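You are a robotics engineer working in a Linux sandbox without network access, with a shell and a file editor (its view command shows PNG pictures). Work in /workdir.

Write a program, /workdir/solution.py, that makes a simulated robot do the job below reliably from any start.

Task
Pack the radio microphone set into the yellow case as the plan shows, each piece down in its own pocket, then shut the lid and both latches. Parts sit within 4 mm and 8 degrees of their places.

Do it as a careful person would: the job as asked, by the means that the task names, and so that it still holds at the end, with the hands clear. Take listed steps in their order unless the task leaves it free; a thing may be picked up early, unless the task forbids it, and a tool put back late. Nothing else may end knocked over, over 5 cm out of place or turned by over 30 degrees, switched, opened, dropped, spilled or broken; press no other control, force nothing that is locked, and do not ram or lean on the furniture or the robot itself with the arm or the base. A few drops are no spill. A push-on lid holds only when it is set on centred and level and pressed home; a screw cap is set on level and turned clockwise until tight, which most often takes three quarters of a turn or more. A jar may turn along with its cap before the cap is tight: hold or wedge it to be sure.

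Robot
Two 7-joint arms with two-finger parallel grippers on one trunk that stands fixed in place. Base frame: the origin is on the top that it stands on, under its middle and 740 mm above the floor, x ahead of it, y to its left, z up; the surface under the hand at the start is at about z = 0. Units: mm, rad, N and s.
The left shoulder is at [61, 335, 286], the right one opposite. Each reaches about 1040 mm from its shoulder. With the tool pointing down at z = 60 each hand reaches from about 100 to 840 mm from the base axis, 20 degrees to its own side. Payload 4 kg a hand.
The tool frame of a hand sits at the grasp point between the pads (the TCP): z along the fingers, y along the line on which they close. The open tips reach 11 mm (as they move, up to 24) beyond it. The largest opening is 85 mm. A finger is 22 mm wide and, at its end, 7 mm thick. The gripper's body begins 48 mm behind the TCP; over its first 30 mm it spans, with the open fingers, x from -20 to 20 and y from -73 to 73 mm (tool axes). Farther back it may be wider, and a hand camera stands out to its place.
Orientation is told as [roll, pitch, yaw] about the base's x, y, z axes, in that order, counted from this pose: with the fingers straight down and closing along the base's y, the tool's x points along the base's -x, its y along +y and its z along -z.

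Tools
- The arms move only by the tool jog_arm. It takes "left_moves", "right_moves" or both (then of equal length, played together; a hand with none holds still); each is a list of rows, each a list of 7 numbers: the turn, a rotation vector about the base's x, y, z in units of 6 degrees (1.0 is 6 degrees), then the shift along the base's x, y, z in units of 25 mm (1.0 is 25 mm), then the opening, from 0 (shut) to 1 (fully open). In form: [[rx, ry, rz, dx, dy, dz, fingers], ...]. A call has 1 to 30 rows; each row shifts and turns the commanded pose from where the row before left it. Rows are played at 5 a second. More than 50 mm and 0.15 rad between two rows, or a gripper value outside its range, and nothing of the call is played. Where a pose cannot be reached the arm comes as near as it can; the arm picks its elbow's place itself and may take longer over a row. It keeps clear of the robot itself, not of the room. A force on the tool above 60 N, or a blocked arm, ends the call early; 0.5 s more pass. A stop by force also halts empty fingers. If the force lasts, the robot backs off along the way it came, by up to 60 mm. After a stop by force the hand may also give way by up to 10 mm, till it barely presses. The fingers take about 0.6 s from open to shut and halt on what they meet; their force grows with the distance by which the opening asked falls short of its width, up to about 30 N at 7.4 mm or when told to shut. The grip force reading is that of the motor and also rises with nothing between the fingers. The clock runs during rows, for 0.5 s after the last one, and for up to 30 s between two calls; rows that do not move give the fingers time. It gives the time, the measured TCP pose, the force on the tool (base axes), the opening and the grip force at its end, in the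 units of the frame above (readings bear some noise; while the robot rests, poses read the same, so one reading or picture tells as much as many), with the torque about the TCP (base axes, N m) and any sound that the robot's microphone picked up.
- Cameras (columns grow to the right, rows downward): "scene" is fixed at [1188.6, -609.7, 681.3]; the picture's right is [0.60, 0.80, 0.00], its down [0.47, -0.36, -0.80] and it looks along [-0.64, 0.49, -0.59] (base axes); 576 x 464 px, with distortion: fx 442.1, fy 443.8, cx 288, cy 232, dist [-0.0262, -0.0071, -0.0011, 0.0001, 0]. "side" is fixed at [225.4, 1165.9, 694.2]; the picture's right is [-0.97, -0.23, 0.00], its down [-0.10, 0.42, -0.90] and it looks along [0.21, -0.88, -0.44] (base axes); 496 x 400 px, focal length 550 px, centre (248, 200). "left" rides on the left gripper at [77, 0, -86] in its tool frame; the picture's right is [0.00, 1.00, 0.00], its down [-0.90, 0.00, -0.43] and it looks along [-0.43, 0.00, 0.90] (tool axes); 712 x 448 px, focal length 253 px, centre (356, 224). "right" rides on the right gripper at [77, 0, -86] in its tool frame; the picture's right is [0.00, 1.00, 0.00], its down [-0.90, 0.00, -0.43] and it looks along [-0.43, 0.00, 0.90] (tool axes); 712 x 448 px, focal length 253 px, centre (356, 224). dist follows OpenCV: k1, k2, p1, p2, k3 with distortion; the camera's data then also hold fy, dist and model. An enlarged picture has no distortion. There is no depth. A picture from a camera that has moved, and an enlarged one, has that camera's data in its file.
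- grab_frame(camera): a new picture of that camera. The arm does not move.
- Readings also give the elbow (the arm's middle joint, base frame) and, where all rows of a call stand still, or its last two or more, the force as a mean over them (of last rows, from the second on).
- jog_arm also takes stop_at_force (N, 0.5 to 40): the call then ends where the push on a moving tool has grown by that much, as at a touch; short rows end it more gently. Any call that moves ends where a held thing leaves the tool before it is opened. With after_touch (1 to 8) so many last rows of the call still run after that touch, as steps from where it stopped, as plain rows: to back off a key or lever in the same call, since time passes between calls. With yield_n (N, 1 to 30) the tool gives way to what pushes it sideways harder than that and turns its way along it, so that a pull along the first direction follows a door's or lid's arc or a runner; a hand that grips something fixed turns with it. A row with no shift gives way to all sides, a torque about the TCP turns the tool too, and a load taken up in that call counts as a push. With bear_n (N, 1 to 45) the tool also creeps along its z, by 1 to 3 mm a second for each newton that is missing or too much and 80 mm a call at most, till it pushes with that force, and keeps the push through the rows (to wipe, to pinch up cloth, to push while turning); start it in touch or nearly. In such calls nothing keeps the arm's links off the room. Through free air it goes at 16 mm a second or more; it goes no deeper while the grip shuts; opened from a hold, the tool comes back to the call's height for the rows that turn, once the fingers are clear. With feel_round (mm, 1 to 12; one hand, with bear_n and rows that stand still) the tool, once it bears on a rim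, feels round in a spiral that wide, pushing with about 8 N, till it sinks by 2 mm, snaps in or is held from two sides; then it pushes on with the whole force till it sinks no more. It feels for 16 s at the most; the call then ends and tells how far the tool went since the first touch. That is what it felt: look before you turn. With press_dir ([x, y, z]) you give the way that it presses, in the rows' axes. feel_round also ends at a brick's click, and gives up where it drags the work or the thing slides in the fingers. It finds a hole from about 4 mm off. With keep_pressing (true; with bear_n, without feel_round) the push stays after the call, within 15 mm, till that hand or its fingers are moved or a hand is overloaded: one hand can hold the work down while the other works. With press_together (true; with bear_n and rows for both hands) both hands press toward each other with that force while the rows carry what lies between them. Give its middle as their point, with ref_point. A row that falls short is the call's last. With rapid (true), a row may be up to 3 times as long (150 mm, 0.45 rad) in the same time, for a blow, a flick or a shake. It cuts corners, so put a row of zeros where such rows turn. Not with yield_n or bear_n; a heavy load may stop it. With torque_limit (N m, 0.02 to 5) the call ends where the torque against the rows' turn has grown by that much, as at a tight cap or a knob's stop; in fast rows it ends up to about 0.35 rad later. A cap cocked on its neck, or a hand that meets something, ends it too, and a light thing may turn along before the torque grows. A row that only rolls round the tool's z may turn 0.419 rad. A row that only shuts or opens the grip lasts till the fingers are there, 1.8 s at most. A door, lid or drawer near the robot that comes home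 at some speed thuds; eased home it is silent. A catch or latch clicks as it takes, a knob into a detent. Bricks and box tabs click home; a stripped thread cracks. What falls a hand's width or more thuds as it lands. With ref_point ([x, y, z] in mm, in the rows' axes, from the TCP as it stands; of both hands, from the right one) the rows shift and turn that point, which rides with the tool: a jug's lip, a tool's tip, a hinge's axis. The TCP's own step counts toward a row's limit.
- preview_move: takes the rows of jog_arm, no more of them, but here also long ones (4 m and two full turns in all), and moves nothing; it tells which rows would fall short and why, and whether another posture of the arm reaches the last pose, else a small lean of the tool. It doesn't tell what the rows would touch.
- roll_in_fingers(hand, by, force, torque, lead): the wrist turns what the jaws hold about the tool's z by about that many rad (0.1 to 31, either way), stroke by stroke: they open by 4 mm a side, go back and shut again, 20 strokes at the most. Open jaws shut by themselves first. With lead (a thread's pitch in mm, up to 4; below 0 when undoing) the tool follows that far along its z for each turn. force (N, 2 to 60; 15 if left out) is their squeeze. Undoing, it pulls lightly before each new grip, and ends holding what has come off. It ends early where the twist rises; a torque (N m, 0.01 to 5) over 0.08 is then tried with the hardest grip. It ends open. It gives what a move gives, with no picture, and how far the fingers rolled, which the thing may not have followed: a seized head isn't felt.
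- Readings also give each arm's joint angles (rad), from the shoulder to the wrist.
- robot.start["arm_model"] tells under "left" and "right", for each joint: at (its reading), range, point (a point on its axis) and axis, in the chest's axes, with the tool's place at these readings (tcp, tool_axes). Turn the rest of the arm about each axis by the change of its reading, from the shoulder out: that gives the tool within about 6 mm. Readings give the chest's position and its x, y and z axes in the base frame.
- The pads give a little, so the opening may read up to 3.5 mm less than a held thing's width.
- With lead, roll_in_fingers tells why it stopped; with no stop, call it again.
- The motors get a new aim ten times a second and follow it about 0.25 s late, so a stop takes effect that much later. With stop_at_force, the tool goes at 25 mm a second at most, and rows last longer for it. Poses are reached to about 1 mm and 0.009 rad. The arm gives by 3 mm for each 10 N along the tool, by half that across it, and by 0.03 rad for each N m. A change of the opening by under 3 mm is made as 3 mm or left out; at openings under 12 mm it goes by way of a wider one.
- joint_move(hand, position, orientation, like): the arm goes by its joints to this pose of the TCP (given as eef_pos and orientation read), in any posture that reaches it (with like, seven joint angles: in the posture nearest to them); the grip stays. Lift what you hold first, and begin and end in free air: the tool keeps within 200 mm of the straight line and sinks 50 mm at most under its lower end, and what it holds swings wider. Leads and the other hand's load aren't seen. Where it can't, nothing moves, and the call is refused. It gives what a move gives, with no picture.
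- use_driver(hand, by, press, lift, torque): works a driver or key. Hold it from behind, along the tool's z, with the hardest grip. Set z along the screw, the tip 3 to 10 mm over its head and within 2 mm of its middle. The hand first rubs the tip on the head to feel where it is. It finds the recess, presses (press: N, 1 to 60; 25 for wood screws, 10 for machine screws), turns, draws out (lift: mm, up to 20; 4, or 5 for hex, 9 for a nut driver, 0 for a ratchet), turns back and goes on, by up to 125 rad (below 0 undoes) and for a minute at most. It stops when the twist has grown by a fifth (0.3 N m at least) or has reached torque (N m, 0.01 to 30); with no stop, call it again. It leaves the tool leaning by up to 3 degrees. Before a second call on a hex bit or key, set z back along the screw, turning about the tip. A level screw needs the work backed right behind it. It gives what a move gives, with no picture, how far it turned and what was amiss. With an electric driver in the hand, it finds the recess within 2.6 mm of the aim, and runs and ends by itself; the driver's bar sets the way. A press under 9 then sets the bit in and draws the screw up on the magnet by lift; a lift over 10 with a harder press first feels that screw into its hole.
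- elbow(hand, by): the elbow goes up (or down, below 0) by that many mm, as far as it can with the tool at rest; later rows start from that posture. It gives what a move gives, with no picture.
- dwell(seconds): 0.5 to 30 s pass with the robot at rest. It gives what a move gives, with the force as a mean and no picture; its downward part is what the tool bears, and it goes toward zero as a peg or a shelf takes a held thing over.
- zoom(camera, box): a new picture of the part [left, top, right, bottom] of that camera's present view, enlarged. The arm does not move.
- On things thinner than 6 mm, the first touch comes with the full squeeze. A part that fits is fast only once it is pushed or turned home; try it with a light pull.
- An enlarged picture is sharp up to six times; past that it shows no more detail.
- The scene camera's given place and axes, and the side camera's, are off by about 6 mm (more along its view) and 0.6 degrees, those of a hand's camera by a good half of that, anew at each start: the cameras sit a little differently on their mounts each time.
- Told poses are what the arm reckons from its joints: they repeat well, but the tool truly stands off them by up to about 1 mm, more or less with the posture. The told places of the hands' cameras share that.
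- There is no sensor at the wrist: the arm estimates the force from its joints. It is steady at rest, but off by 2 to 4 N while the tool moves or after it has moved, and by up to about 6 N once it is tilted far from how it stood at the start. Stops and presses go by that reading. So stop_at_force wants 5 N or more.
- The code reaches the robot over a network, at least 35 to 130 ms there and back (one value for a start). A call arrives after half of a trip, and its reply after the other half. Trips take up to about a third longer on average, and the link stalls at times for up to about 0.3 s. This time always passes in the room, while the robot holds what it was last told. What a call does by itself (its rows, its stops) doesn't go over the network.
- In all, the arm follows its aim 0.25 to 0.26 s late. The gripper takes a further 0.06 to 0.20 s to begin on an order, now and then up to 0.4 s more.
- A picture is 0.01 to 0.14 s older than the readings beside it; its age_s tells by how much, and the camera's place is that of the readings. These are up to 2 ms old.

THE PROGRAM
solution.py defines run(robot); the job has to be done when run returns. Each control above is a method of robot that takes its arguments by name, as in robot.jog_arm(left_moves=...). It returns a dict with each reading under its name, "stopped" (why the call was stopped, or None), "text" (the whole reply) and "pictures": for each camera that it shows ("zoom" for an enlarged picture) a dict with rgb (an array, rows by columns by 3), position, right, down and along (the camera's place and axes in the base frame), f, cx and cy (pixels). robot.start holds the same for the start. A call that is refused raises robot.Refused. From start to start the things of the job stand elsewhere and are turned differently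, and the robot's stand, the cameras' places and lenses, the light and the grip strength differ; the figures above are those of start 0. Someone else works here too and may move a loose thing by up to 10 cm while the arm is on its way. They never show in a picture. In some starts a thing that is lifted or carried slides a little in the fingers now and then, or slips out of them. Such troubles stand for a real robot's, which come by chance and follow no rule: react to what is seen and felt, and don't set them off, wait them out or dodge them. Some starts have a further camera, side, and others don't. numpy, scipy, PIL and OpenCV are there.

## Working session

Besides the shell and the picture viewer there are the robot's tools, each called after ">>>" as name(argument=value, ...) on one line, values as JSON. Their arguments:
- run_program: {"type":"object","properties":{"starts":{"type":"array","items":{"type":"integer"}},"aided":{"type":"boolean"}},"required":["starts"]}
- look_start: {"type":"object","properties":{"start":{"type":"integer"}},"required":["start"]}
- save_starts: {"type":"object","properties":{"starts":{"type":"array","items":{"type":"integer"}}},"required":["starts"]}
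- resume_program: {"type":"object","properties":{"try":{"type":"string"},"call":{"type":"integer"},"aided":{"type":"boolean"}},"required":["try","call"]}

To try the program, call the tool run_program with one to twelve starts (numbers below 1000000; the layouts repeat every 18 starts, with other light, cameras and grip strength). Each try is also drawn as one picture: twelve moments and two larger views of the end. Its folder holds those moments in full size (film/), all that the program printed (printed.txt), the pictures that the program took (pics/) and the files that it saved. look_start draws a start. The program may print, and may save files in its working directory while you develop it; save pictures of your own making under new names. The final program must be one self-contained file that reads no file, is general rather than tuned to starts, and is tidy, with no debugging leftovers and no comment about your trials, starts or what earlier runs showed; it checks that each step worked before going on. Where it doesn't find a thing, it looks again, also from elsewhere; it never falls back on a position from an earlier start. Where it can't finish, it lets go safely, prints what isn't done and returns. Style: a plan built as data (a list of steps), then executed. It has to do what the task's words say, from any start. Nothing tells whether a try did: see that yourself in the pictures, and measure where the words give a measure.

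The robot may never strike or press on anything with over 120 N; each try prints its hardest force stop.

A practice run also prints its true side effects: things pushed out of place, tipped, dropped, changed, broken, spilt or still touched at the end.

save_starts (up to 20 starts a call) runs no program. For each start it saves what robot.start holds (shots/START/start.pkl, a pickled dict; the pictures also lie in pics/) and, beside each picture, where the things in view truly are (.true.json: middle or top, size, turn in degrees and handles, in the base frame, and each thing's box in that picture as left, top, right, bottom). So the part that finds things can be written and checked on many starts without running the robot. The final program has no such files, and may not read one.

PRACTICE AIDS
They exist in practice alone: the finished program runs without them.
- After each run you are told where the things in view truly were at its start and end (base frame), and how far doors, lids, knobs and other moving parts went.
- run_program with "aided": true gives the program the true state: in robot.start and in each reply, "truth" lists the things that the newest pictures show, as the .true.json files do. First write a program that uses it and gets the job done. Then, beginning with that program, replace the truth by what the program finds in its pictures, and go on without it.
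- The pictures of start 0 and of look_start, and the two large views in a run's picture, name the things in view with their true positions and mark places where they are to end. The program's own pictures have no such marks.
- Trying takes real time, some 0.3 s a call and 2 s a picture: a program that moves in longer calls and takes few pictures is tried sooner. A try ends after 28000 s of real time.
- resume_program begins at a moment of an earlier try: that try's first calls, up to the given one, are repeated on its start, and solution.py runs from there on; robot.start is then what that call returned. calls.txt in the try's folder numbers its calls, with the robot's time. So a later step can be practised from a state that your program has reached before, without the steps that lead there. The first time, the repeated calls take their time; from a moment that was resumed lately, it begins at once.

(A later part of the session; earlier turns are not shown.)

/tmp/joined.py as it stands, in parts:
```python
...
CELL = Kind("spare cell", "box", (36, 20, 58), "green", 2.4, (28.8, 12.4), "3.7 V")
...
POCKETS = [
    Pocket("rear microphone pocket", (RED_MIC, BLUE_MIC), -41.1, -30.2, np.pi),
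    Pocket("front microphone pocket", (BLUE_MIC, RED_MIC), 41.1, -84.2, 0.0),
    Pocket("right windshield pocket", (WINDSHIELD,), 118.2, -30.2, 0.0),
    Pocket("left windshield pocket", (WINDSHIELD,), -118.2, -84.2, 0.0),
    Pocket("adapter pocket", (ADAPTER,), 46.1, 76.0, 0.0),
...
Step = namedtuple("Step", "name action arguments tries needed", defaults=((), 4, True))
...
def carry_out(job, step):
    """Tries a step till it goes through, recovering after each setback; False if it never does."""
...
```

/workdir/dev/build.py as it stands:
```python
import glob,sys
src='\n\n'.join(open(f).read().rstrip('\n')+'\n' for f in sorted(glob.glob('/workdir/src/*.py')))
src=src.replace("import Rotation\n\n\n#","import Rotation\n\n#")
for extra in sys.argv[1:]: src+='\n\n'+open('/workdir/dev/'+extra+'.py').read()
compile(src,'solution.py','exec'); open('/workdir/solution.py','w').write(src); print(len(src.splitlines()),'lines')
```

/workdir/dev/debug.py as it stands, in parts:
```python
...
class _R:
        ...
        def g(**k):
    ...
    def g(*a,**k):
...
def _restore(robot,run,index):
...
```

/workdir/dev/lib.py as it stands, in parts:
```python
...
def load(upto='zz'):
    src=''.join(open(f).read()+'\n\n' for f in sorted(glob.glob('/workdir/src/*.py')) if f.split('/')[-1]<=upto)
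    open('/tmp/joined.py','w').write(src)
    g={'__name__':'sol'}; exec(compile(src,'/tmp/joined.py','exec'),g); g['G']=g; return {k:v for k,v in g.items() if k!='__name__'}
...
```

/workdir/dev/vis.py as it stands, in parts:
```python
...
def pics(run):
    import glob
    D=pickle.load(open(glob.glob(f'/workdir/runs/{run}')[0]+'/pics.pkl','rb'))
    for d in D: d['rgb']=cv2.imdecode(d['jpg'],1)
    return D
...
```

>>> run_program(starts=[181,187,188], aided=true)

```text
start 181: the program ran to its end; ended at 1056 s after 651 calls; force stops 0; side effects: none; picture: runs/041_start181/film.png
truly, at the start (base frame, mm): yellow case middle [459.0, -144.0, 31.0], turned 132.0 degrees; radio receiver middle [541.0, -444.0, 32.0], turned -43.0 degrees; mains adapter middle [240.0, 15.0, 28.0], turned -59.0 degrees; lapel tin middle [175.0, 194.0, 26.0], turned 147.0 degrees; red belt pack middle [302.0, 86.0, 33.0], turned 1.0 degrees; blue belt pack middle [629.0, -288.0, 33.0], turned -89.0 degrees; spare cell middle [700.0, -467.0, 29.0], turned 150.0 degrees; spare cell middle [200.0, 117.0, 29.0], turned -102.0 degrees; windshield middle [730.0, -377.0, 30.0], turned -80.0 degrees; windshield middle [72.0, 93.0, 30.0], turned 131.0 degrees; red vocal microphone middle [808.0, -257.0, 19.0], turned -40.0 degrees; blue vocal microphone middle [353.0, 205.0, 19.0], turned 136.0 degrees; yellow case lid middle [324.0, -267.0, 183.0], turned to 100.0 degrees (shut 0.0, open 100.0); yellow case right latch middle [516.0, 44.0, 23.0], turned to 70.0 degrees (shut 0.0, open 70.0); packing plan middle [433.0, -571.0, 133.0], turned 137.0 degrees; yellow case left latch middle [651.0, -104.0, 23.0], turned to 70.0 degrees (shut 0.0, open 70.0)
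truly, at the end (base frame, mm): yellow case middle [459.0, -144.0, 31.0], turned 132.0 degrees; radio receiver middle [453.0, -252.0, 58.0], turned 133.0 degrees; mains adapter middle [371.0, -161.0, 54.0], turned 132.0 degrees; lapel tin middle [322.0, -107.0, 52.0], turned 132.0 degrees; red belt pack middle [517.0, -241.0, 59.0], turned 132.0 degrees; blue belt pack middle [465.0, -183.0, 59.0], turned 132.0 degrees; spare cell middle [414.0, -126.0, 55.0], turned 132.0 degrees; spare cell middle [370.0, -78.0, 55.0], turned 132.0 degrees; windshield middle [601.0, -174.0, 56.0], turned 53.0 degrees; windshield middle [402.0, -37.0, 56.0], turned 85.0 degrees; red vocal microphone middle [509.0, -156.0, 54.0], turned -48.0 degrees; blue vocal microphone middle [492.0, -58.0, 54.0], turned 132.0 degrees; packing plan middle [433.0, -571.0, 133.0], turned 137.0 degrees
truly, parts that move: yellow case lid turns from 0 (shut) to 100 (open) degrees: 100 at the start, -0 to 100 on the way, -0 at the end; yellow case right latch turns from 0 (shut) to 70 (open) degrees: 70 at the start, -0 to 70 on the way, 0 at the end; yellow case left latch turns from 0 (shut) to 70 (open) degrees: 70 at the start, 0 to 70 on the way, 0 at the end
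The set is packed, and the lid and both latches are shut.

start 187: the program ran to its end; ended at 1583 s after 927 calls; force stops 0; side effects: none; picture: runs/041_start187/film.png
truly, at the start (base frame, mm): yellow case middle [408.0, -121.0, 31.0], turned 131.0 degrees; radio receiver middle [801.0, -468.0, 32.0], turned 146.0 degrees; mains adapter middle [132.0, 10.0, 28.0], turned -120.0 degrees; lapel tin middle [250.0, 53.0, 26.0], turned -118.0 degrees; red belt pack middle [92.0, -229.0, 33.0], turned -6.0 degrees; blue belt pack middle [542.0, -372.0, 33.0], turned -168.0 degrees; spare cell middle [598.0, -403.0, 29.0], turned -139.0 degrees; spare cell middle [-8.0, -87.0, 29.0], turned -133.0 degrees; windshield middle [613.0, -292.0, 30.0], turned -114.0 degrees; windshield middle [177.0, 128.0, 30.0], turned -109.0 degrees; red vocal microphone middle [726.0, -231.0, 19.0], turned -42.0 degrees; blue vocal microphone middle [262.0, 175.0, 19.0], turned 136.0 degrees; packing plan middle [418.0, -570.0, 133.0], turned 132.0 degrees; yellow case lid middle [271.0, -241.0, 183.0], turned to 100.0 degrees (shut 0.0, open 100.0); yellow case right latch middle [470.0, 66.0, 23.0], turned to 70.0 degrees (shut 0.0, open 70.0); yellow case left latch middle [601.0, -85.0, 23.0], turned to 70.0 degrees (shut 0.0, open 70.0)
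truly, at the end (base frame, mm): yellow case middle [408.0, -121.0, 31.0], turned 131.0 degrees; radio receiver middle [400.0, -226.0, 58.0], turned 131.0 degrees; mains adapter middle [321.0, -136.0, 54.0], turned 131.0 degrees; lapel tin middle [271.0, -80.0, 52.0], turned 130.0 degrees; red belt pack middle [466.0, -219.0, 59.0], turned 131.0 degrees; blue belt pack middle [414.0, -160.0, 59.0], turned 131.0 degrees; spare cell middle [320.0, -54.0, 55.0], turned 131.0 degrees; spare cell middle [363.0, -103.0, 55.0], turned 131.0 degrees; windshield middle [550.0, -153.0, 56.0], turned 14.0 degrees; windshield middle [352.0, -12.0, 56.0], turned -152.0 degrees; red vocal microphone middle [458.0, -132.0, 54.0], turned -49.0 degrees; blue vocal microphone middle [445.0, -35.0, 54.0], turned 131.0 degrees; packing plan middle [418.0, -570.0, 133.0], turned 132.0 degrees
truly, parts that move: yellow case lid turns from 0 (shut) to 100 (open) degrees: 100 at the start, -0 to 100 on the way, -0 at the end; yellow case right latch turns from 0 (shut) to 70 (open) degrees: 70 at the start, -0 to 70 on the way, 0 at the end; yellow case left latch turns from 0 (shut) to 70 (open) degrees: 70 at the start, 0 to 70 on the way, 0 at the end
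fill the inner cell pocket: the left hand has no clear way
free the left hand: there is no place for the spare cell
free the left hand: there is no place for the spare cell
free the left hand: there is no place for the spare cell
fill the outer belt pack pocket: the left hand fell short
The set is packed, and the lid and both latches are shut.

start 188: the program ran to its end; ended at 1227 s after 730 calls; force stops 0; side effects: none; picture: runs/041_start188/film.png
truly, at the start (base frame, mm): yellow case middle [388.0, -81.0, 31.0], turned 140.0 degrees; radio receiver middle [543.0, -430.0, 32.0], turned -69.0 degrees; mains adapter middle [140.0, 116.0, 28.0], turned -152.0 degrees; lapel tin middle [300.0, 141.0, 26.0], turned 131.0 degrees; red belt pack middle [148.0, 239.0, 33.0], turned -149.0 degrees; blue belt pack middle [320.0, -365.0, 33.0], turned 60.0 degrees; spare cell middle [722.0, -265.0, 29.0], turned 35.0 degrees; spare cell middle [165.0, 9.0, 29.0], turned -114.0 degrees; windshield middle [636.0, -364.0, 30.0], turned -48.0 degrees; windshield middle [8.0, 192.0, 30.0], turned 158.0 degrees; red vocal microphone middle [748.0, -182.0, 19.0], turned -40.0 degrees; blue vocal microphone middle [279.0, 271.0, 19.0], turned 127.0 degrees; yellow case lid middle [271.0, -221.0, 183.0], turned to 100.0 degrees (shut 0.0, open 100.0); yellow case right latch middle [420.0, 113.0, 23.0], turned to 70.0 degrees (shut 0.0, open 70.0); yellow case left latch middle [574.0, -16.0, 23.0], turned to 70.0 degrees (shut 0.0, open 70.0); packing plan middle [449.0, -604.0, 133.0], turned 131.0 degrees
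truly, at the end (base frame, mm): yellow case middle [388.0, -81.0, 31.0], turned 140.0 degrees; radio receiver middle [397.0, -187.0, 58.0], turned 140.0 degrees; mains adapter middle [304.0, -109.0, 54.0], turned 140.0 degrees; lapel tin middle [246.0, -62.0, 52.0], turned 140.0 degrees; red belt pack middle [460.0, -170.0, 59.0], turned 140.0 degrees; blue belt pack middle [401.0, -120.0, 59.0], turned 140.0 degrees; spare cell middle [341.0, -71.0, 55.0], turned 140.0 degrees; spare cell middle [291.0, -29.0, 55.0], turned 140.0 degrees; windshield middle [533.0, -93.0, 56.0], turned -175.0 degrees; windshield middle [318.0, 19.0, 56.0], turned -48.0 degrees; red vocal microphone middle [439.0, -84.0, 54.0], turned -40.0 degrees; blue vocal microphone middle [412.0, 9.0, 54.0], turned 140.0 degrees; packing plan middle [449.0, -604.0, 133.0], turned 131.0 degrees
truly, parts that move: yellow case lid turns from 0 (shut) to 100 (open) degrees: 100 at the start, -0 to 100 on the way, -0 at the end; yellow case right latch turns from 0 (shut) to 70 (open) degrees: 70 at the start, 0 to 70 on the way, 0 at the end; yellow case left latch turns from 0 (shut) to 70 (open) degrees: 70 at the start, 0 to 70 on the way, 0 at the end
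fill the right windshield pocket if that is easy: not where it was: windshield
The set is packed, and the lid and both latches are shut.
```

```bash
cd /workdir; grep -n "calibrate" runs/041_start188/log.txt | cut -c1-220; echo; grep -n -i "latch\|STOP\|BEAR" runs/041_start181/log.txt | cut -c1-200 | tail -40; echo; n=$(grep -n "choose spare cell" runs/041_start187/log.txt | sed -n 2p | cut -d: -f1); sed -n "$((n-8)),\$p" runs/041_start187/log.txt | grep -v CANNOT | cut -c1-200 | head -110
```

```text
21:[50 104s] calibrate support 0.85 3494 cpu 1.5
22:[50 104s] calibrate_cameras case [387.9 -81.4] 139.94 err [-0.1 -0.4] -0.1[([-0.2, -5.0, -7.8], [0.25, -0.42, 0.18]), ([2.7, -5.8, -2.6], [0.44, -0.03, -0.09])] cpu 2.1

173:[394 640s] bear   BEAR [ 413.2 -125.9   81.8] F [-6.4 -6.9  9. ] : [0.0, 2.3, -0.1] chest 
201:[462 758s] bear   BEAR [ 464.4 -184.5   89.6] F [-6.1 -5.   8.5] : [0.4, -0.2, 0.1] chest 
228:[504 833s] latch_angle #78 -100.0 0.68 70 
231:[522 864s] raise_latch  
233:[526 868s] latch_angle #79 -100.0 0.71 3 
236:[541 898s] bear   BEAR [ 474.8 -222.6  133. ] F [-10.8  -5.   35.7]  
238:[551 909s] push_home latch True F [16.1  8.5  0.2] rise 2.7 y -172.3 
239:[554 912s]   STOP jog_arm stopped in row 2 (right hand): the held thing left the tool; the commanded pose is now the measured one
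240:[562 925s] press_latch  
242:[566 928s] latch_angle #80 -100.0 0.85 0 
243:[566 928s] shut_latch  
247:[574 935s] latch_angle #82 100.0 0.68 64 
250:[588 955s] raise_latch  
252:[592 959s] latch_angle #83 100.0 0.77 9 
255:[608 991s] bear   BEAR [ 380.2 -118.4  133.1] F [-8.1 -6.6 35.8]  
257:[616 1000s] push_home latch True F [10.9 11.2  2.5] rise 2.8 y -171.5 
258:[619 1003s]   STOP jog_arm stopped in row 3 (right hand): the held thing left the tool; the commanded pose is now the measured one
259:[627 1015s] press_latch  
261:[631 1018s] latch_angle #84 100.0 0.85 -1 
262:[631 1018s] shut_latch  
266:[640 1035s] latch_angle #86 -100.0 0.83 1 
267:[640 1035s] shut_latch  
271:[648 1050s] latch_angle #88 100.0 0.85 0 
272:[648 1050s] shut_latch  

[419 624s] choose spare cell left [ -0. -92. 129.] [  -0.   45. -401.] w36 twist 0.0 tcost -4 legs 4 cpu 5.4
[424 660s] feel   short 0.9 [ 0.2 -0.4  0.7] F [-0.4 -0.1  1.2] 
[426 662s] fingers   64 -> 69.8 39.9 
[431 669s] swing_lid  
[443 675s] choose spare cell left [ -0. -92. 129.] [  -0.   45. -401.] w36 twist 0.0 tcost -4 legs 4 cpu 5.0
[448 697s] track   #62 spare cell 1.1 0.90 shown 1.00 err [-0.   0.8 -0. ] -0.3 tilt 0 
[452 706s] feel   short 1.0 [-0.4 -0.1  0.9] F [ 0.7 -0.5  0.9] 
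[454 709s] fingers   0 -> 36.0 40.4 
[456 712s] set_down SETBACK the left hand has no clear way
[457 712s] see_held   #63 spare cell 0.83 shown 0.75 moved [-2.1 -0.2  1.8] [ 0.1  0.3 -0.2] err [ 0.1 -0.1 -2.3] -0.2 tilt 0 sq 40.7 
[457 712s] put_away SETBACK there is no place for the spare cell
[458 712s] see_held   #64 spare cell 0.83 shown 0.75 moved [-2.3 -0.2  2. ] [ 0.1  0.3 -0.2] err [ 0.1 -0.1 -2.5] -0.2 tilt 0 sq 40.7 
[458 712s] put_away SETBACK there is no place for the spare cell
[459 712s] see_held   #65 spare cell 0.83 shown 0.76 moved [-2.3 -0.2  2. ] [ 0.1  0.3 -0.2] err [ 0.1 -0.1 -2.6] -0.2 tilt 0 sq 40.7 
[459 712s] put_away SETBACK there is no place for the spare cell
[460 734s] feel   short 39.5 [ 0.6  0.1 39.5] F [ 0.8 -0.4  1.7] 
[473 761s] recover  cpu 17.6
[478 771s] feel   short 0.5 [ 0.1  0.4 -0.4] F [-0.3  1.3  0.3] 
[480 774s] fingers   64 -> 69.8 40.6 
[485 781s] swing_lid  
[489 793s] visit right [ -16. -164.  202.] [  3. 411.] share 0.50 
[491 793s] match   #67 spare cell 0.85 [-10. -86.  29.] err [-1.6  0.8 -0. ] -178.7 tilt 0 
[491 793s] read_label   [0.4  0.93] 
[491 793s] choose NONE 
[491 793s] choose NONE cpu 17.7
[491 793s] restage stage False spare cell cpu 17.7
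[491 793s] choose NONE 
[491 793s] choose NONE cpu 18.1
[491 793s] restage stage False spare cell cpu 18.1
[497 840s] choose spare cell left [ -6. -90. 131.] [  -0.  -24. -222.] w36 twist 0.0 tcost -4 legs 5 
[502 851s] feel   short 0.7 [ 0.3 -0.4  0.4] F [-1.7  0.8 -0.3] 
[504 854s] fingers   64 -> 69.8 40.2 
[509 860s] swing_lid  
[513 866s] choose spare cell left [ -6. -90. 131.] [   0.   24. -402.] w36 twist 0.0 tcost -4 legs 4 
[518 882s] track   #68 spare cell 1.8 0.90 shown 1.00 err [-0.   0.1 -0. ] 0.9 tilt 0 
[522 888s] feel   short 0.6 [0.5 0.3 0.3] F [ 0.9  0.  -0.2] 
[524 891s] fingers   0 -> 36.0 40.7 
[530 900s] see_held   #69 spare cell 0.84 shown 0.58 moved [-1.3  0.3  3.5] [ 0.   0.  -0.1] err [ 0.8 -0.4 -3.1] 0.3 tilt 0 sq 40.8 
[534 908s] feel   short 0.3 [-0.2 -0.1 -0.2] F [0.6 1.  0.5] 
[538 914s] set_down stage at [218. 155.  29.] up [0. 0. 1.] 
[538 914s] restage stage True spare cell cpu 2.7
[548 938s] feel   short 0.3 [-0.2 -0.1  0.1] F [ 0.4  0.1 -1. ] 
[550 941s] fingers   64 -> 69.8 40.3 
[555 948s] swing_lid  
[561 962s] visit left [239. 190. 229.] [  19. -267.] share 0.68 
[563 962s] match   #71 spare cell 0.89 [219. 156.  29.] err [ 1.1  0.6 -0. ] 179.6 tilt 0 
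[563 962s] read_label   [0.36 0.9 ] 
[567 971s] choose spare cell right [219. 156. 131.] [ -0.  -0. 221.] w20 twist 0.0 tcost 0 legs 5 
[571 980s] track   #72 spare cell 1.6 0.81 shown 1.00 err [ 0.5  2.  -0. ] 0.7 tilt 0 
[575 986s] feel   short 1.2 [ 1.1  0.4 -0.1] F [ 0.9 -0.1 -0.8] 
[577 988s] fingers   0 -> 20.2 41.1 
[583 997s] see_held   #73 spare cell 0.61 shown 0.61 moved [-2.3 -0.5 -1.4] [-0.1 -1.  -0. ] err [0.9 0.4 1.4] 0.2 tilt 1 sq 40.6 
[583 997s] see_case   #73 True 1.00/73 case [ 408.1 -119.6] 131.30 err [0.1 1.4] 0.3 
[588 1004s] feel   short 0.5 [-0.1  0.4 -0.2] F [ 1.7  0.6 -1.5] 
[589 1004s] see_held   #74 spare cell 0.71 shown 0.58 moved [-2.8 -0.9 -0.6] [ 0.1 -0.9 -0.1] err [0.7 0.4 0. ] 0.3 tilt 1 sq 40.9 
[589 1004s] see_case   #74 True 0.96/25 case [ 407.8 -119.4] 131.43 err [-0.2  1.6] 0.4 
[593 1008s] feel   short 1.5 [0.1 0.3 1.4] F [ 0.5 -1.4  1.2] 
[595 1011s] fingers   28 -> 28.1 0.1 
[598 1013s] see_case   #75 True 0.99/73 case [ 408.  -119.8] 131.30 err [0.  1.2] 0.3 
[598 1013s] sits   #75 True spare cell 0.82 shown 0.83 [-0.1  0.4 -0.4] seat-err [ 0.7  0.3 -0. ] 0.3 tilt 0 
[598 1013s] choose NONE 
[598 1013s] choose NONE 
[598 1013s] restage stage False red belt pack 
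[598 1013s] choose NONE 
[598 1013s] choose NONE 
[598 1013s] restage stage False red belt pack 
[602 1022s] choose red belt pack left [  93. -226.  136.] [   0.  -12. -456.] w58 twist 0.0 tcost -4 legs 4 
[607 1032s] feel   short 0.8 [-0.5  0.3  0.5] F [ 0.4 -0.1  0. ] 
[609 1035s] fingers   64 -> 69.8 39.9 
[614 1042s] swing_lid  
[618 1048s] choose red belt pack left [  93. -226.  136.] [   0.  -12. -456.] w58 twist 0.0 tcost -4 legs 4 
[622 1066s] take SETBACK the left hand fell short
[628 1087s] recover  
[633 1096s] feel   short 0.6 [-0.3 -0.5 -0.3] F [-0.1 -0.1 -0.6] 
[635 1099s] fingers   64 -> 69.8 39.8 
[640 1106s] swing_lid  
[640 1106s] choose NONE 
[640 1106s] choose NONE 
[640 1106s] restage stage False red belt pack 
[640 1106s] choose NONE 
[640 1106s] choose NONE 
[640 1106s] restage stage False red belt pack 
[644 1113s] choose red belt pack left [  93. -226.  136.] [   0.  -12. -456.] w58 twist 0.0 tcost -4 legs 4 cpu 1.6
[649 1124s] feel   short 0.8 [ 0.7 -0.2 -0.4] F [ 0.5 -0.9 -0.4] 
[651 1127s] fingers   64 -> 69.8 40.0 
[656 1134s] swing_lid  
[660 1140s] choose red belt pack left [  93. -226.  136.] [   0.  -12. -456.] w58 twist 0.0 tcost -4 legs 4 cpu 1.6
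[665 1161s] track   #76 red belt pack 1.3 0.92 shown 1.00 err [ 0.3  0.6 -0. ] -0.1 tilt 0 
[669 1166s] feel   short 0.9 [-0.7  0.6 -0.3] F [1.9 0.3 0.1] 
[671 1169s] fingers   0 -> 58.0 40.6 
[678 1186s] see_held   #77 red belt pack 0.77 shown 0.79 moved [-1.3 -0.6  1.7] [ 0.1 -0.1 -0.1] err [ 0.5  0.3 -1.6] 0.4 tilt 0 sq 40.4 
[681 1193s] feel   short 1.8 [0.3 0.3 1.7] F [1.  0.2 1.3] 
[685 1198s] set_down stage at [218. 155.  33.] up [ 0. -0.  1.] 
[685 1198s] restage stage True red belt pack cpu 3.8
[693 1214s] feel   short 0.6 [0.2 0.4 0.3] F [ 0.1  1.1 -0.7] 
[695 1217s] fingers   64 -> 69.8 40.3 
[700 1223s] swing_lid  
[707 1239s] visit left [227. 175. 219.] [  25. -283.] share 0.65 
[709 1239s] match   #79 red belt pack 0.90 [220. 155.  33.] err [ 0.7  0.6 -0. ] -179.4 tilt 0 
[709 1239s] read_label   [0.15 0.61] 
[714 1249s] choose red belt pack right [220. 155. 139.] [ -0.   0. 396.] w22 twist 0.0 tcost 0 legs 5 
[718 1264s] track   #80 red belt pack 2.0 0.93 shown 1.00 err [-1.2  1.3 -0. ] 0.6 tilt 0 
[722 1269s] feel   short 0.5 [ 0.5 -0.1  0. ] F [ 0.1  0.6 -0.2] 
[724 1272s] fingers   0 -> 22.0 41.0 
[730 1281s] see_held   #81 red belt pack 0.89 shown 0.65 moved [1.6 1.  2. ] [ 0.4  0.1 -0.2] err [-0.2  1.4 -1.9] 0.3 tilt 1 sq 40.9 
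[730 1281s] see_case   #81 True 1.00/39 case [ 407.5 -118.7] 131.33 err [-0.5  2.3] 0.3 
[735 1287s] feel   short 1.1 [-1.  -0.4  0.1] F [ 0.4  0.1 -2.4] 
[736 1287s] see_held   #82 red belt pack 0.89 shown 0.65 moved [1.6 0.8 1.8] [ 0.4  0.1 -0.2] err [-0.3  2.  -1.7] 0.3 tilt 0 sq 41.1 
[736 1287s] see_case   #82 True 0.91/11 case [ 407.8 -119. ] 131.32 err [-0.2  2. ] 0.3 
[740 1292s] feel   short 0.6 [0.3 0.4 0.3] F [-0.8  0.   0.3] 
```

```bash
cd /workdir && cat src/c_arm.py
```

```text
# ---------------------------------------------------------------- arms and routes

WRIST = 310.0                                                       # from the TCP back to the wrist
JOINT_SPARE = np.array([0.15, 0.1, 0.15, 0.05, 0.15, 0.06, 0.12])   # kept from the ends of the joints' ranges
ELBOW_BEND = 0.3                                                    # the least bend of a stretched arm
LINK_RADIUS, ELBOW_BULGE = 47.0, 36.0
ROUTE_GAP, LINK_GAP = 22.0, 10.0

Route = namedtuple("Route", "poses joints")


class Arm:
    """An arm's kinematics, and how its controller follows a path of the tool."""

    def __init__(self, side, start):
        model = start["arm_model"][side]
        chest = Frame(start["chest position"], np.transpose(start["chest axes"]))
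        self.at = np.array(model["at"])
        self.points = chest(model["point"])
        self.hinges = unit(np.array(model["axis"]) @ chest.axes.T)
        self.tool = chest @ Frame(model["tcp"], np.transpose(model["tool_axes"]))
        self.low, self.high = np.transpose(model["range"]) + np.outer([1, -1], JOINT_SPARE)
        self.low[3] = ELBOW_BEND
        self.skew = np.cross(np.eye(3), self.hinges[:, None])
        self.square = self.skew @ self.skew
        self.shoulder = np.r_[self.points[0, :2], self.points[1, 2]]
        self.upper, self.fore = np.linalg.norm(np.diff(self.points[1::2], axis=0), axis=1)
        self.base = rod("arm base", self.shoulder * (1, 1, 0), self.shoulder + 50 * UP, 48)
        self.swing = np.sign(self.hinges[0, 2])                      # the first joint's sense about z
        self.twist = -np.sign(self.hinges[6] @ self.tool.axes[:, 2])  # the last joint's, with the fingers down

    def forward(self, joints):
        """The joints' points and axes, the TCP and the tool's axes."""
        change = (joints - self.at)[:, None, None]
        turns = np.eye(3) + np.sin(change) * self.skew + (1 - np.cos(change)) * self.square
        total = np.empty((8, 3, 3))
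        total[0] = np.eye(3)
        for i in range(7):
            np.dot(total[i], turns[i], out=total[i + 1])
        links = np.diff(np.r_[np.zeros((1, 3)), self.points, self.tool.origin[None]], axis=0)
        points = np.cumsum(np.einsum("nij,nj->ni", total, links), axis=0)
        return points[:7], np.einsum("nij,nj->ni", total[:7], self.hinges), points[7], total[7] @ self.tool.axes

    def correction(self, joints, origin, axes):
        """The least change of the joints toward a tool frame, the error before it, and the free motions."""
        points, hinges, tcp, now = self.forward(joints)
        off = axes @ now.T
        error = np.r_[(origin - tcp) / 300, (off - off.T)[[2, 0, 1], [1, 2, 0]] / 2]
        lever = (tcp - points) / 300
        sweep = hinges[:, [1, 2, 0]] * lever[:, [2, 0, 1]] - hinges[:, [2, 0, 1]] * lever[:, [1, 2, 0]]
        jacobian = np.r_[sweep.T, hinges.T]
        inverse = np.linalg.solve(jacobian @ jacobian.T + 3e-4 * np.eye(6), jacobian).T
        return inverse @ error, np.linalg.norm(error), np.eye(7) - inverse @ jacobian

    def follow(self, joints, poses):
        """The joint angles along closely spaced poses, or None where the arm cannot keep to them."""
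        low, high = np.minimum(self.low, joints - 0.02), np.maximum(self.high, joints + 0.02)
        track = []
        for origin, axes in zip(poses[:, :3], tool_axes(poses)):
            change, error, _ = self.correction(joints, origin, axes)
            joints = joints + change
            if error > 0.2 or np.abs(change).max() > 0.35 or (joints < low).any() or (joints > high).any():
                return None
            track.append(joints)
        return np.array(track)

    def bearing(self, pose):
        return np.arctan2(*(self.wrist(pose) - self.shoulder)[1::-1])

    def wrist(self, pose):
        return pose[:3] - WRIST * Frame.of_tool(pose).axes[:, 2]

    def elbow_up(self, poses):
        """Elbows and wrists at poses with the elbow on top, the arm's stretch, and whether the joints allow it."""
        fingers = tool_axes(poses)[:, :, 2]
        wrists = poses[:, :3] - WRIST * fingers
        stretch = np.linalg.norm(wrists - self.shoulder, axis=1)
        along = unit(wrists - self.shoulder)
        foot = (self.upper ** 2 - self.fore ** 2 + stretch ** 2) / (2 * stretch)
        rise = np.sqrt(np.maximum(self.upper ** 2 - foot ** 2, 0))
        elbows = self.shoulder + foot[:, None] * along + rise[:, None] * unit(UP - along[:, 2:] * along)
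        bend = np.arccos(np.clip((unit(elbows - self.shoulder) * unit(wrists - elbows)).sum(1), -1, 1))
        nod = np.arccos(np.clip((unit(wrists - elbows) * fingers).sum(1), -1, 1))
        return elbows, wrists, stretch, (bend > self.low[3] + 0.03) & (bend < self.high[3] - 0.03) & (nod < self.high[5] - 0.02)

    def posture(self, pose):
        """The joint angles with the elbow on top for a pose, or None."""
        bearing, frame = self.bearing(pose), Frame.of_tool(pose)
        for last in (0.0, 2.1, -2.1):
            joints = np.array([self.swing * bearing, 0.5, 0, 1.4, 0, 1.2, last])
            if np.trace(self.forward(joints)[3].T @ frame.axes) < 0.5:
                continue
            for step in range(40):
                change, error, free = self.correction(joints, frame.origin, frame.axes)
                if step < 32:
                    change = change + free @ (0.4 * np.array([self.swing * bearing - joints[0], 0, -joints[2], 0, 0, 0, 0]))
                joints = joints + change * min(1, 0.4 / max(np.abs(change).max(), 1e-9))
            joints[::2] = wrap(joints[::2])
            if error < 0.01 and (joints > self.low).all() and (joints < self.high).all():
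                return joints
        return None

    def solids(self, joints, opening):
        """The whole arm as an obstacle."""
        points, _, tcp, axes = self.forward(joints)
        tool = Frame(tcp, axes)
        corners = [points[1], points[3], points[5], tool((0, 0, -100))]
        links = [rod("arm", a - 30 * unit(b - a), b + 30 * unit(b - a), 50) for a, b in zip(corners, corners[1:])]
        return [self.base, *links,
                block("arm", tool, (-20, -opening / 2 - 14, -45), (20, opening / 2 + 14, tip_reach(opening))),
                block("arm", tool, (-22, -76, -100), (22, 76, -20)),
                block("arm", tool, (0, -52, -170), (103, 52, -76))]


class Space:
    """The room that one arm has to move in."""

    def __init__(self, arm, solids):
        self.arm = arm
        self.for_links = Solids(solids)
        self.for_hand = Solids([*solids, arm.base])

    def gaps(self, poses, spheres):
        """The clearance of spheres that ride on the tool, at each pose."""
        centres = np.einsum("nij,kj->nki", tool_axes(poses), spheres[:, :3]) + poses[:, None, :3]
        return self.for_hand.clearance(centres, spheres[:, 3])

    def link_gaps(self, elbows, wrists):
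        """The links' clearance; toward the elbow each of them curves out to its own side of the hinge."""
        share = np.linspace(0, 1, 13)[:, None]
        upper = self.arm.shoulder + share[3:] * (elbows - self.arm.shoulder)[:, None]
        fore = elbows[:, None] + share * (wrists - elbows)[:, None]
        aside = ELBOW_BULGE * unit(np.cross(elbows - self.arm.shoulder, wrists - elbows))[:, None]
        return self.for_links.clearance(np.concatenate([upper, fore, upper[:, -5:] - aside, fore[:, :4] + aside], axis=1), LINK_RADIUS)

    def arm_gaps(self, poses):
        """The links' clearance at poses with the elbow on top (below 0 where out of reach), and the stretch."""
        elbows, wrists, stretch, allowed = self.arm.elbow_up(poses)
        return np.where(allowed, self.link_gaps(elbows, wrists), -1.0), stretch

    def trace(self, joints, poses):
        """The joint angles after straight legs through poses, or None if the arm jams or its links hit something."""
        track = self.arm.follow(joints, between(poses))
        if track is None:
            return None
        points = np.array([self.arm.forward(q)[0] for q in np.r_[track[:-1:2], track[-1:]]])
        gaps = self.link_gaps(points[:, 3], points[:, 5])
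        return track[-1] if gaps.min() >= min(LINK_GAP, gaps[0] - 1) else None

    def free(self, poses, spheres):
        """Whether the hand keeps well clear on the way; near the ends it may be as close as it is there."""
        way = between(poses)
        gaps = self.arm_gaps(way)[0]
        if gaps.min() < min(LINK_GAP, gaps[0] - 1):
            return False
        gaps = self.gaps(way, spheres)
        run = np.r_[0, np.cumsum(np.linalg.norm(np.diff(way[:, :3], axis=0), axis=1))]
        need = np.minimum(ROUTE_GAP, np.minimum(gaps[0] - 2 + 0.08 * run, gaps[-1] - 2 + 0.08 * (run[-1] - run)))
        return gaps[-1] > 0 and (gaps >= need).all()

    def windings(self, joints, start, goal):
        """The goal with each yaw that the wrist can turn to from here."""
        swing = self.arm.bearing(goal) - self.arm.bearing(start)
        turns = sorted(wrap(goal[5] - start[5]) + 2 * np.pi * np.arange(-1, 2), key=abs)
        return [np.r_[goal[:5], start[5] + by] for by in turns
                if abs(joints[6] + self.arm.twist * (by - swing)) < np.pi + 0.4]

    def ways(self, start, goal, loaded, count):
        """Lists of corner poses from start to goal: plain ones first, then detours, short and low ones first."""
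        def raised(pose, height, along_tool=False):
            way = unit(self.arm.wrist(pose) - pose[:3]) if along_tool else UP
            return shifted(pose, way * max(height - pose[2], 0) / way[2])

        def effort(poses):
            poses = np.array(poses)
            return np.linalg.norm(np.diff(poses[:, :3], axis=0), axis=1).sum() + loaded * 2 * poses[:, 2].max()

        top = max(start[2], goal[2])
        found = [[start, raised(start, h), raised(goal, h), goal] for h in (top, top + 50, 250, 390) if h >= top]
        dice = np.random.default_rng(0)
        for _ in range(count):
            height = dice.uniform(min(start[2], goal[2], 200), 420)
            a, b = (raised(pose, height * dice.choice([1, 1, 0.7, 0]), dice.random() < 0.5) for pose in (start, goal))
            shares = np.sort(dice.uniform(0.1, 0.9, dice.integers(1, 3)))
            aside = dice.normal(0, 130, 2)
            vias = []
            for share, turned in zip(shares, np.sort(np.clip(shares + dice.normal(0, 0.4, len(shares)), 0, 1))):
                via = np.r_[a[:2] + share * (b[:2] - a[:2]) + aside + dice.normal(0, 70, 2), height, a[3:] + turned * (b[3:] - a[3:])]
                if not loaded:
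                    via[3:5] *= dice.integers(2)
                vias.append(via)
            found.append([start, a, *vias, b, goal])
        return [[start, goal]] + sorted(found, key=effort)

    def route(self, joints, start, goal, spheres, loaded=False, detours=150, approved=lambda poses: True):
        """A clear way that the arm can follow, or None."""
        goals = self.windings(joints, start, goal)
        patience = 10
        for options in zip(*(self.ways(start, end, loaded, detours) for end in goals)):
            for poses in options:
                if self.free(poses, spheres):
                    arrival = self.trace(joints, poses)
                    if arrival is not None and approved(poses[1:]):
                        return Route(poses[1:], arrival)
                    patience -= 1
                    if not patience:
                        return None
        return None
```

```bash
cd /workdir && cat dev/ex11.py; python - <<'E'
import difflib,pickle
def L(r): return [(l.split()[0],float(l.split()[1]),l.split()[3]) for l in open(f'runs/{r}/calls.txt') if l[0].isdigit()]
a,b=L('040_start181'),L('041_start181')
sm=difflib.SequenceMatcher(None,[x[2] for x in a],[x[2] for x in b],autojunk=False)
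for t,i1,i2,j1,j2 in sm.get_opcodes():
    if t!='equal': print(t,a[i1:i2],b[j1:j2], 'at',a[i1][:2])
    else:
        for i,j in zip(range(max(i1,1),i2),range(max(j1,1),j2)):
            da,db=a[i][1]-a[i-1][1],b[j][1]-b[j-1][1]
            if a[i][2]=='jog_arm' and abs(da-db)>0.9: print('  dur',a[i],round(da,1),b[j][0],round(db,1))
D=pickle.load(open('runs/041_start187/pics.pkl','rb'))
for i in range(58,64): print(i,D[i]['call'],D[i]['tag'])
E
cat src/k_closing.py
```

```text
import pickle
def run(robot):
    pics=[]
    def row(op,dz=0,n=1): 
        r=robot.jog_arm(left_moves=[[0,0,0,0,0,dz/25,op/85]]*n); d=robot.dwell(seconds=1)
        print(op,dz*n,'|',r['left_opening'],r['left_gripper_force'],(r['stopped'] or '')[:60],'|',d['left_opening'],d['left_gripper_force'],d['left_eef_pos'],d['left_contact_force'])
    def pic(): pics.append(robot.grab_frame(camera='left')['pictures']['left']['rgb'])
    pic()
    for op in (44,40,36,32,28,24,20,16,12,0):
        row(op)
        if op in (32,24,16,0): pic()
    row(0,12,6); pic()
    row(0,-12,6)
    row(50); pic()
    pickle.dump(pics,open('p.pkl','wb'))
  dur ('89', 174.5, 'jog_arm') 1.2 89 3.6
insert [] [('96', 185.6, 'joint_move')] at ('96', 182.1)
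  dur ('200', 342.3, 'jog_arm') 3.8 201 6.4
delete [('213', 366.2, 'jog_arm')] [] at ('213', 366.2)
delete [('232', 391.2, 'jog_arm')] [] at ('232', 391.2)
  dur ('233', 396.8, 'jog_arm') 5.6 232 4.0
delete [('327', 521.3, 'jog_arm'), ('328', 522.4, 'dwell'), ('329', 525.2, 'jog_arm'), ('330', 526.3, 'dwell'), ('331', 527.7, 'jog_arm'), ('332', 528.8, 'dwell')] [] at ('327', 521.3)
insert [] [('393', 621.9, 'grab_frame'), ('394', 640.4, 'jog_arm'), ('395', 642.0, 'jog_arm')] at ('400', 644.3)
insert [] [('461', 739.0, 'grab_frame'), ('462', 757.7, 'jog_arm'), ('463', 759.7, 'jog_arm')] at ('465', 742.1)
  dur ('473', 758.7, 'jog_arm') 4.8 472 3.2
delete [('477', 767.2, 'jog_arm')] [] at ('477', 767.2)
  dur ('478', 768.4, 'jog_arm') 1.2 476 5.4
  dur ('492', 796.3, 'jog_arm') 5.1 490 3.3
insert [] [('492', 810.1, 'grab_frame')] at ('494', 797.5)
replace [('497', 804.1, 'grab_frame')] [('496', 821.6, 'joint_move')] at ('497', 804.1)
  dur ('499', 806.2, 'jog_arm') 1.8 498 5.6
  dur ('520', 841.6, 'jog_arm') 2.3 519 1.0
  dur ('525', 849.6, 'jog_arm') 4.1 524 2.8
delete [('529', 857.6, 'jog_arm')] [] at ('529', 857.6)
  dur ('530', 859.6, 'jog_arm') 2.0 528 4.8
  dur ('574', 924.4, 'jog_arm') 5.2 572 2.2
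  dur ('578', 929.9, 'jog_arm') 4.0 576 1.6
  dur ('597', 962.8, 'jog_arm') 3.2 595 1.2
delete [('599', 968.2, 'joint_move')] [] at ('599', 968.2)
insert [] [('617', 1001.0, 'jog_arm'), ('618', 1002.1, 'dwell')] at ('620', 1000.5)
58 357 review
59 369 watch_load
60 375 watch_load
61 384 insert
62 448 review
63 457 watch_load
# ---------------------------------------------------------------- lid and latches

TAB_WIDTH, LATCH_WIDTH = 70.0, 36.0
LID_RESTS = (LID_OPEN, *np.radians([76, 66, 0]))    # where the lid stays by itself
LID_FALLS = np.radians(12)                          # below this it does not
LATCH_SHUT, LATCH_RAISED, LATCH_IN_REACH = np.radians([7, 15, 26])
HOLD_DOWN, MOST_PUSH = 35.0, 47.0
PAST_HOME = 18.0        # fingers that have pushed a latch this far from where they began have missed it or moved the case
HOLD_OPENING = 42.0
PUSH_LEANS = (0, 0.2, -0.2, 0.4, -0.4)


class Closer(Mover):
    """Works the lid and the latches."""

    def over_case(self, points, side, lean):
        """The poses at points of the case frame with the fingers closing along the hinge, leaning about their tips."""
        frame = self.scene.case.frame
        angles = lean, 0, frame.yaw + side * np.pi / 2
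        back = tip_reach(0) * (Frame.of_tool(np.r_[0, 0, 0, angles]).axes[:, 2] + UP)
        return [np.r_[frame(point) - back, angles] for point in points]

    def approaches(self, hand, points, opening, other_arm, touched, leans=(0,)):
        """Each way for a hand through some points: the poses that lead to the first, those at them all, and the joints at the end."""
        solids = self.scene.solids() + other_arm
        room = Space(hand.arm, [solid for solid in solids if solid.name != touched])
        for lean, side in itertools.product(leans, (1, -1)):
            path = np.array(self.over_case(points, side, lean))
            if Space(hand.arm, other_arm).gaps(path, hand_spheres(opening)).min() < 15 or room.arm_gaps(path)[0].min() < LINK_GAP:
                continue
            route = Space(hand.arm, solids).route(hand.joints, hand.aim, path[0], hand_spheres(max(opening, hand.opening)))
            if route:
                path[:, 5] = route.poses[-1][5]
                joints = room.trace(route.joints, path)
                if joints is not None and self.cleared(hand, [*route.poses, *path[1::len(path) // 6 + 1], path[-1]]):
                    yield route.poses, path, joints

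    def reach(self, points, opening, touched):
        """Takes whichever hand can follow some points to the first of them; gives the hand and its poses."""
        for hand in sorted(self.hands, key=lambda hand: hand.idle):
            for way_in, path, _ in self.approaches(hand, points, opening, self.other(hand).parked, touched):
                hand.grip = opening
                hand.go(*way_in)
                return hand, path
        raise Setback(f"no hand gets to the {touched}")

    def swing_lid(self, angle):
        """Pinches the lid's tab and leads the lid round to an angle, easing it home if that is 0."""
        case = self.scene.case
        points = [lid_frame(a)((0, -269.6, 26)) + 7 * UP for a in np.linspace(case.lid, angle, int(abs(angle - case.lid) / 0.06) + 2)]
        hand, (above, *arc, _) = self.reach([points[0] + 45 * UP, *points, points[-1] + 45 * UP], FULL_OPENING, "lid")
        touched = hand.feel(arc[0]) > 4
        if not touched:
            hand.fingers(TAB_WIDTH - 6)
        if touched or abs(hand.opening - TAB_WIDTH) > 3:
            hand.fingers(FULL_OPENING)
            hand.back_off(above)
            attempt("see whether the lid has fallen shut", self.see_shut_case)
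            raise Setback("the fingers missed the lid's tab")
        through = hand.play(arc[1:] if angle else arc[1:-2])
        if through and not angle:
            hand.rest()
            through = any(hand.feel(arc[-1], stride=2.0) < 12 for _ in range(3))
        _, y, z = case.frame.local(hand.pose[:3])
        reached = np.arctan2(z - RIM - 7, 125 - y) - np.arctan2(26, 269.6)
        case.lid = angle if through else reached * (reached > LID_FALLS)
        hand.fingers(FULL_OPENING)
        hand.back_off(shifted(hand.aim, 45 * UP))
        if not through:
            raise Setback("the lid did not go all the way")

    def see_shut_case(self):
        """Sees that the lid is shut, and where the case stands."""
        case = self.scene.case
        points = case.frame(oblong(0, 0, LID_TOP + 8, 330, 250))
        hand, _ = self.visit(points, np.ones(4), (300, 380), 400)
        frame = match_shut_case(hand.look(), case.frame)
        if frame is None:
            raise Setback("the case does not look shut")
        case.frame, case.lid = frame, 0.0

    def shut_lid(self):
        if self.scene.case.lid > 0:
            self.swing_lid(0)
        self.see_shut_case()

    def see_latch(self, x):
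        """Sees at what angle a latch stands; one that has clicked counts as shut till two looks in a row show otherwise."""
        case = self.scene.case
        points, facing = case.frame([(x, -165, 90), (x, -200, 70)]), case.frame.axes @ unit(np.array([0, -0.3, 1]))
        hand, _ = self.visit(points, np.ones(2), (200, 260), 260, facing=facing,
                             suits=lambda pose: unit(self.hands[0].eye(pose).origin - points[0]) @ facing > 0.93)
        score, angle = latch_angle(hand.look(case.frame((x, -160, 60)), 70), case.frame, x, case.latches[x])
        if score < LIKELY:
            raise Setback("the latch is not in sight")
        if min(angle, case.latches[x]) > LATCH_SHUT:
            case.clicked.discard(x)
        case.latches[x] = np.clip(angle, 0, LATCH_OPEN)

    def raise_latch(self, x):
        """Pinches an open latch and turns it up to the lid's ledge."""
        case = self.scene.case
        points = [latch_frame(x, a)((0, -17, 54)) + 12 * UP for a in np.linspace(case.latches[x], LATCH_RAISED, 10)]
        hand, (above, *arc) = self.reach([np.r_[points[0][:2], 160], *points], LATCH_WIDTH + 20, "latch")
        hand.go(shifted(arc[0], 45 * UP))
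        through = hand.feel(arc[0]) < 4
        if through:
            hand.fingers(LATCH_WIDTH - 6)
            through = abs(hand.opening - LATCH_WIDTH) < 3 and hand.play(arc[1:])
        hand.fingers(LATCH_WIDTH + 20)
        hand.back_off(np.r_[hand.aim[:2], above[2:]])
        if not through:
            raise Setback("the fingers missed the latch")

    def share_latch(self, x):
        """A way for one hand to bear on the lid, and one for the other to push a latch meanwhile."""
        height = LID_TOP + tip_reach(HOLD_OPENING)
        push = [(x, y, z) for y, z in ((-200, 160), (-200, 78), (-180, 78), (-165, 78))]
        for (along, back), holder in itertools.product(itertools.product((0.7 * x, 0.3 * x, -0.3 * x, -x), (40, 90, 0)), self.hands[::-1]):
            pusher = self.other(holder)
            press = [(along, back, height + z) for z in (40, 12, -8)]
            for hold in self.approaches(holder, press, HOLD_OPENING, pusher.parked, "lid"):
                for way in self.approaches(pusher, push, 0.0, holder.arm.solids(hold[2], HOLD_OPENING), "latch", PUSH_LEANS):
                    return holder, hold, pusher, way
        raise Setback("the hands do not both get to the case")

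    def push_home(self, pusher, touch):
        """Pushes a latch in small steps till it clicks; False if the force grows too much or the fingers stray first."""
        unloaded, inward = pusher.force, self.scene.case.frame.axes[:, 1]
        pusher.play(eased(pusher.aim, touch, 8))
        for _ in range(20):
            gone = (pusher.pose - touch)[:3]
            astray = pusher.stopped or gone[2] > 9 or gone @ inward > PAST_HOME
            if "click" in pusher.heard or astray or (unloaded - pusher.force) @ inward > MOST_PUSH:
                break
            pusher.play(np.linspace(pusher.aim, shifted(pusher.aim, 3 * inward), 3)[1:])
        return "click" in pusher.heard

    def press_latch(self, x):
        """One hand bears on the lid so that the case stays put; the other presses a raised latch till it clicks."""
        case = self.scene.case
        self.withdraw()
        holder, (holder_in, (clear, low, deep), _), pusher, (pusher_in, (above, back, touch, _), _) = self.share_latch(x)
        holder.grip, pusher.grip = HOLD_OPENING, 0.0
        holder.go(*holder_in)
        holder.go(low, stride=15)
        pusher.go(*pusher_in)
        if pusher.feel(back) < 4 and 2 < holder.feel(deep) < 14:
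            holder.bear(HOLD_DOWN, keep_pressing=True)
            if self.push_home(pusher, touch):
                case.clicked.add(x)
                case.latches[x] = 0.0
        pusher.back_off(np.r_[back[:2], pusher.pose[2], back[3:]])
        holder.back_off(clear)
        pusher.go(above, stride=25)
        self.park(pusher)
        if x not in case.clicked:
            raise Setback("the latch did not click")

    def shut_latch(self, x):
        """Shuts a latch, unless it has clicked and is still seen to be home."""
        case = self.scene.case
        self.see_shut_case()
        self.see_latch(x)
        if x not in case.clicked and case.latches[x] > LATCH_IN_REACH:
            self.raise_latch(x)
            self.see_latch(x)
        if x not in case.clicked and case.latches[x] <= LATCH_IN_REACH:
            self.press_latch(x)
            self.see_latch(x)
        if x not in case.clicked or case.latches[x] > LATCH_SHUT:
            raise Setback("the latch does not look shut")
```

```bash
cd /workdir && cat > dev/ex12.py <<'E'
_g0=grasps
def grasps(piece,awkward):
    found=_g0(piece,awkward)
    if piece.kind is CELL and np.linalg.norm(piece.frame.origin[:2]-(-8,-87))<30: return [g for g in found if 33<g.width<35]
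    return found
def _run(robot):
    j=_restore(robot,'041_start187',61)
    p=j.scene.pieces; pocket=next(p for p in POCKETS if p.name=='inner cell pocket')
    print([ (q.kind.name,q.pocket and q.pocket.name) for q in p])
    print(carry_out(j,Step('cell',j.pack,(pocket,True),3)))
E
python dev/build.py debug ex12; sed -n 382,387p runs/041_start187/calls.txt
```

```text
2635 lines
382 586.4 s jog_arm
383 587.5 s dwell
384 587.5 s grab_frame
385 617.6 s preview_move
386 622.5 s jog_arm
387 623.6 s dwell
```

>>> resume_program(try="041_start187", call=384, aided=true)

```text
start 187: the program ran to its end; ended at 808 s after 99 calls; force stops 0; side effects: none; picture: runs/042_start187/film.png
truly, at the start (base frame, mm): yellow case middle [408.0, -121.0, 31.0], turned 131.0 degrees; radio receiver middle [801.0, -468.0, 32.0], turned 146.0 degrees; mains adapter middle [132.0, 10.0, 28.0], turned -120.0 degrees; lapel tin middle [250.0, 53.0, 26.0], turned -118.0 degrees; red belt pack middle [92.0, -229.0, 33.0], turned -6.0 degrees; blue belt pack middle [542.0, -372.0, 33.0], turned -168.0 degrees; spare cell middle [598.0, -403.0, 29.0], turned -139.0 degrees; spare cell middle [-8.0, -87.0, 29.0], turned -133.0 degrees; windshield middle [613.0, -292.0, 30.0], turned -114.0 degrees; windshield middle [177.0, 128.0, 30.0], turned -109.0 degrees; red vocal microphone middle [726.0, -231.0, 19.0], turned -42.0 degrees; blue vocal microphone middle [262.0, 175.0, 19.0], turned 136.0 degrees; packing plan middle [418.0, -570.0, 133.0], turned 132.0 degrees; yellow case lid middle [271.0, -241.0, 183.0], turned to 100.0 degrees (shut 0.0, open 100.0); yellow case right latch middle [470.0, 66.0, 23.0], turned to 70.0 degrees (shut 0.0, open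 70.0); yellow case left latch middle [601.0, -85.0, 23.0], turned to 70.0 degrees (shut 0.0, open 70.0)
truly, at the end (base frame, mm): yellow case middle [408.0, -121.0, 31.0], turned 131.0 degrees; radio receiver middle [400.0, -226.0, 58.0], turned 131.0 degrees; mains adapter middle [321.0, -136.0, 54.0], turned 131.0 degrees; lapel tin middle [271.0, -80.0, 52.0], turned 130.0 degrees; red belt pack middle [92.0, -229.0, 33.0], turned -6.0 degrees; blue belt pack middle [414.0, -160.0, 59.0], turned 131.0 degrees; spare cell middle [320.0, -54.0, 55.0], turned 131.0 degrees; spare cell middle [-6.0, -86.0, 29.0], turned -130.0 degrees; windshield middle [550.0, -153.0, 56.0], turned 14.0 degrees; windshield middle [352.0, -12.0, 56.0], turned -152.0 degrees; red vocal microphone middle [458.0, -132.0, 54.0], turned -49.0 degrees; blue vocal microphone middle [445.0, -35.0, 54.0], turned 131.0 degrees; packing plan middle [418.0, -570.0, 133.0], turned 132.0 degrees; yellow case lid middle [271.0, -241.0, 183.0], turned to 100.0 degrees (shut 0.0, open 100.0)
truly, parts that move: yellow case lid turns from 0 (shut) to 100 (open) degrees: 100 at the start, 100 to 100 on the way, 100 at the end; yellow case right latch turns from 0 (shut) to 70 (open) degrees: 70 at the start, 70 to 70 on the way, 70 at the end; yellow case left latch turns from 0 (shut) to 70 (open) degrees: 70 at the start, 70 to 70 on the way, 70 at the end
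[('red microphone', 'rear microphone pocket'), ('blue belt pack', 'inner belt pack pocket'), ('spare cell', 'outer cell pocket'), ('windshield', 'left windshield pocket'), ('lapel tin', 'tin pocket'), ('mains adapter', 'adapter pocket'), ('red belt pack', None), ('spare cell', None), ('windshield', 'right windshield pocket'), ('blue microphone', 'front microphone pocket'), ('receiver', 'receiver pocket')]
cell: the fingers missed the spare cell
cell: the fingers missed the spare cell
cell: the fingers missed the spare cell
False
```

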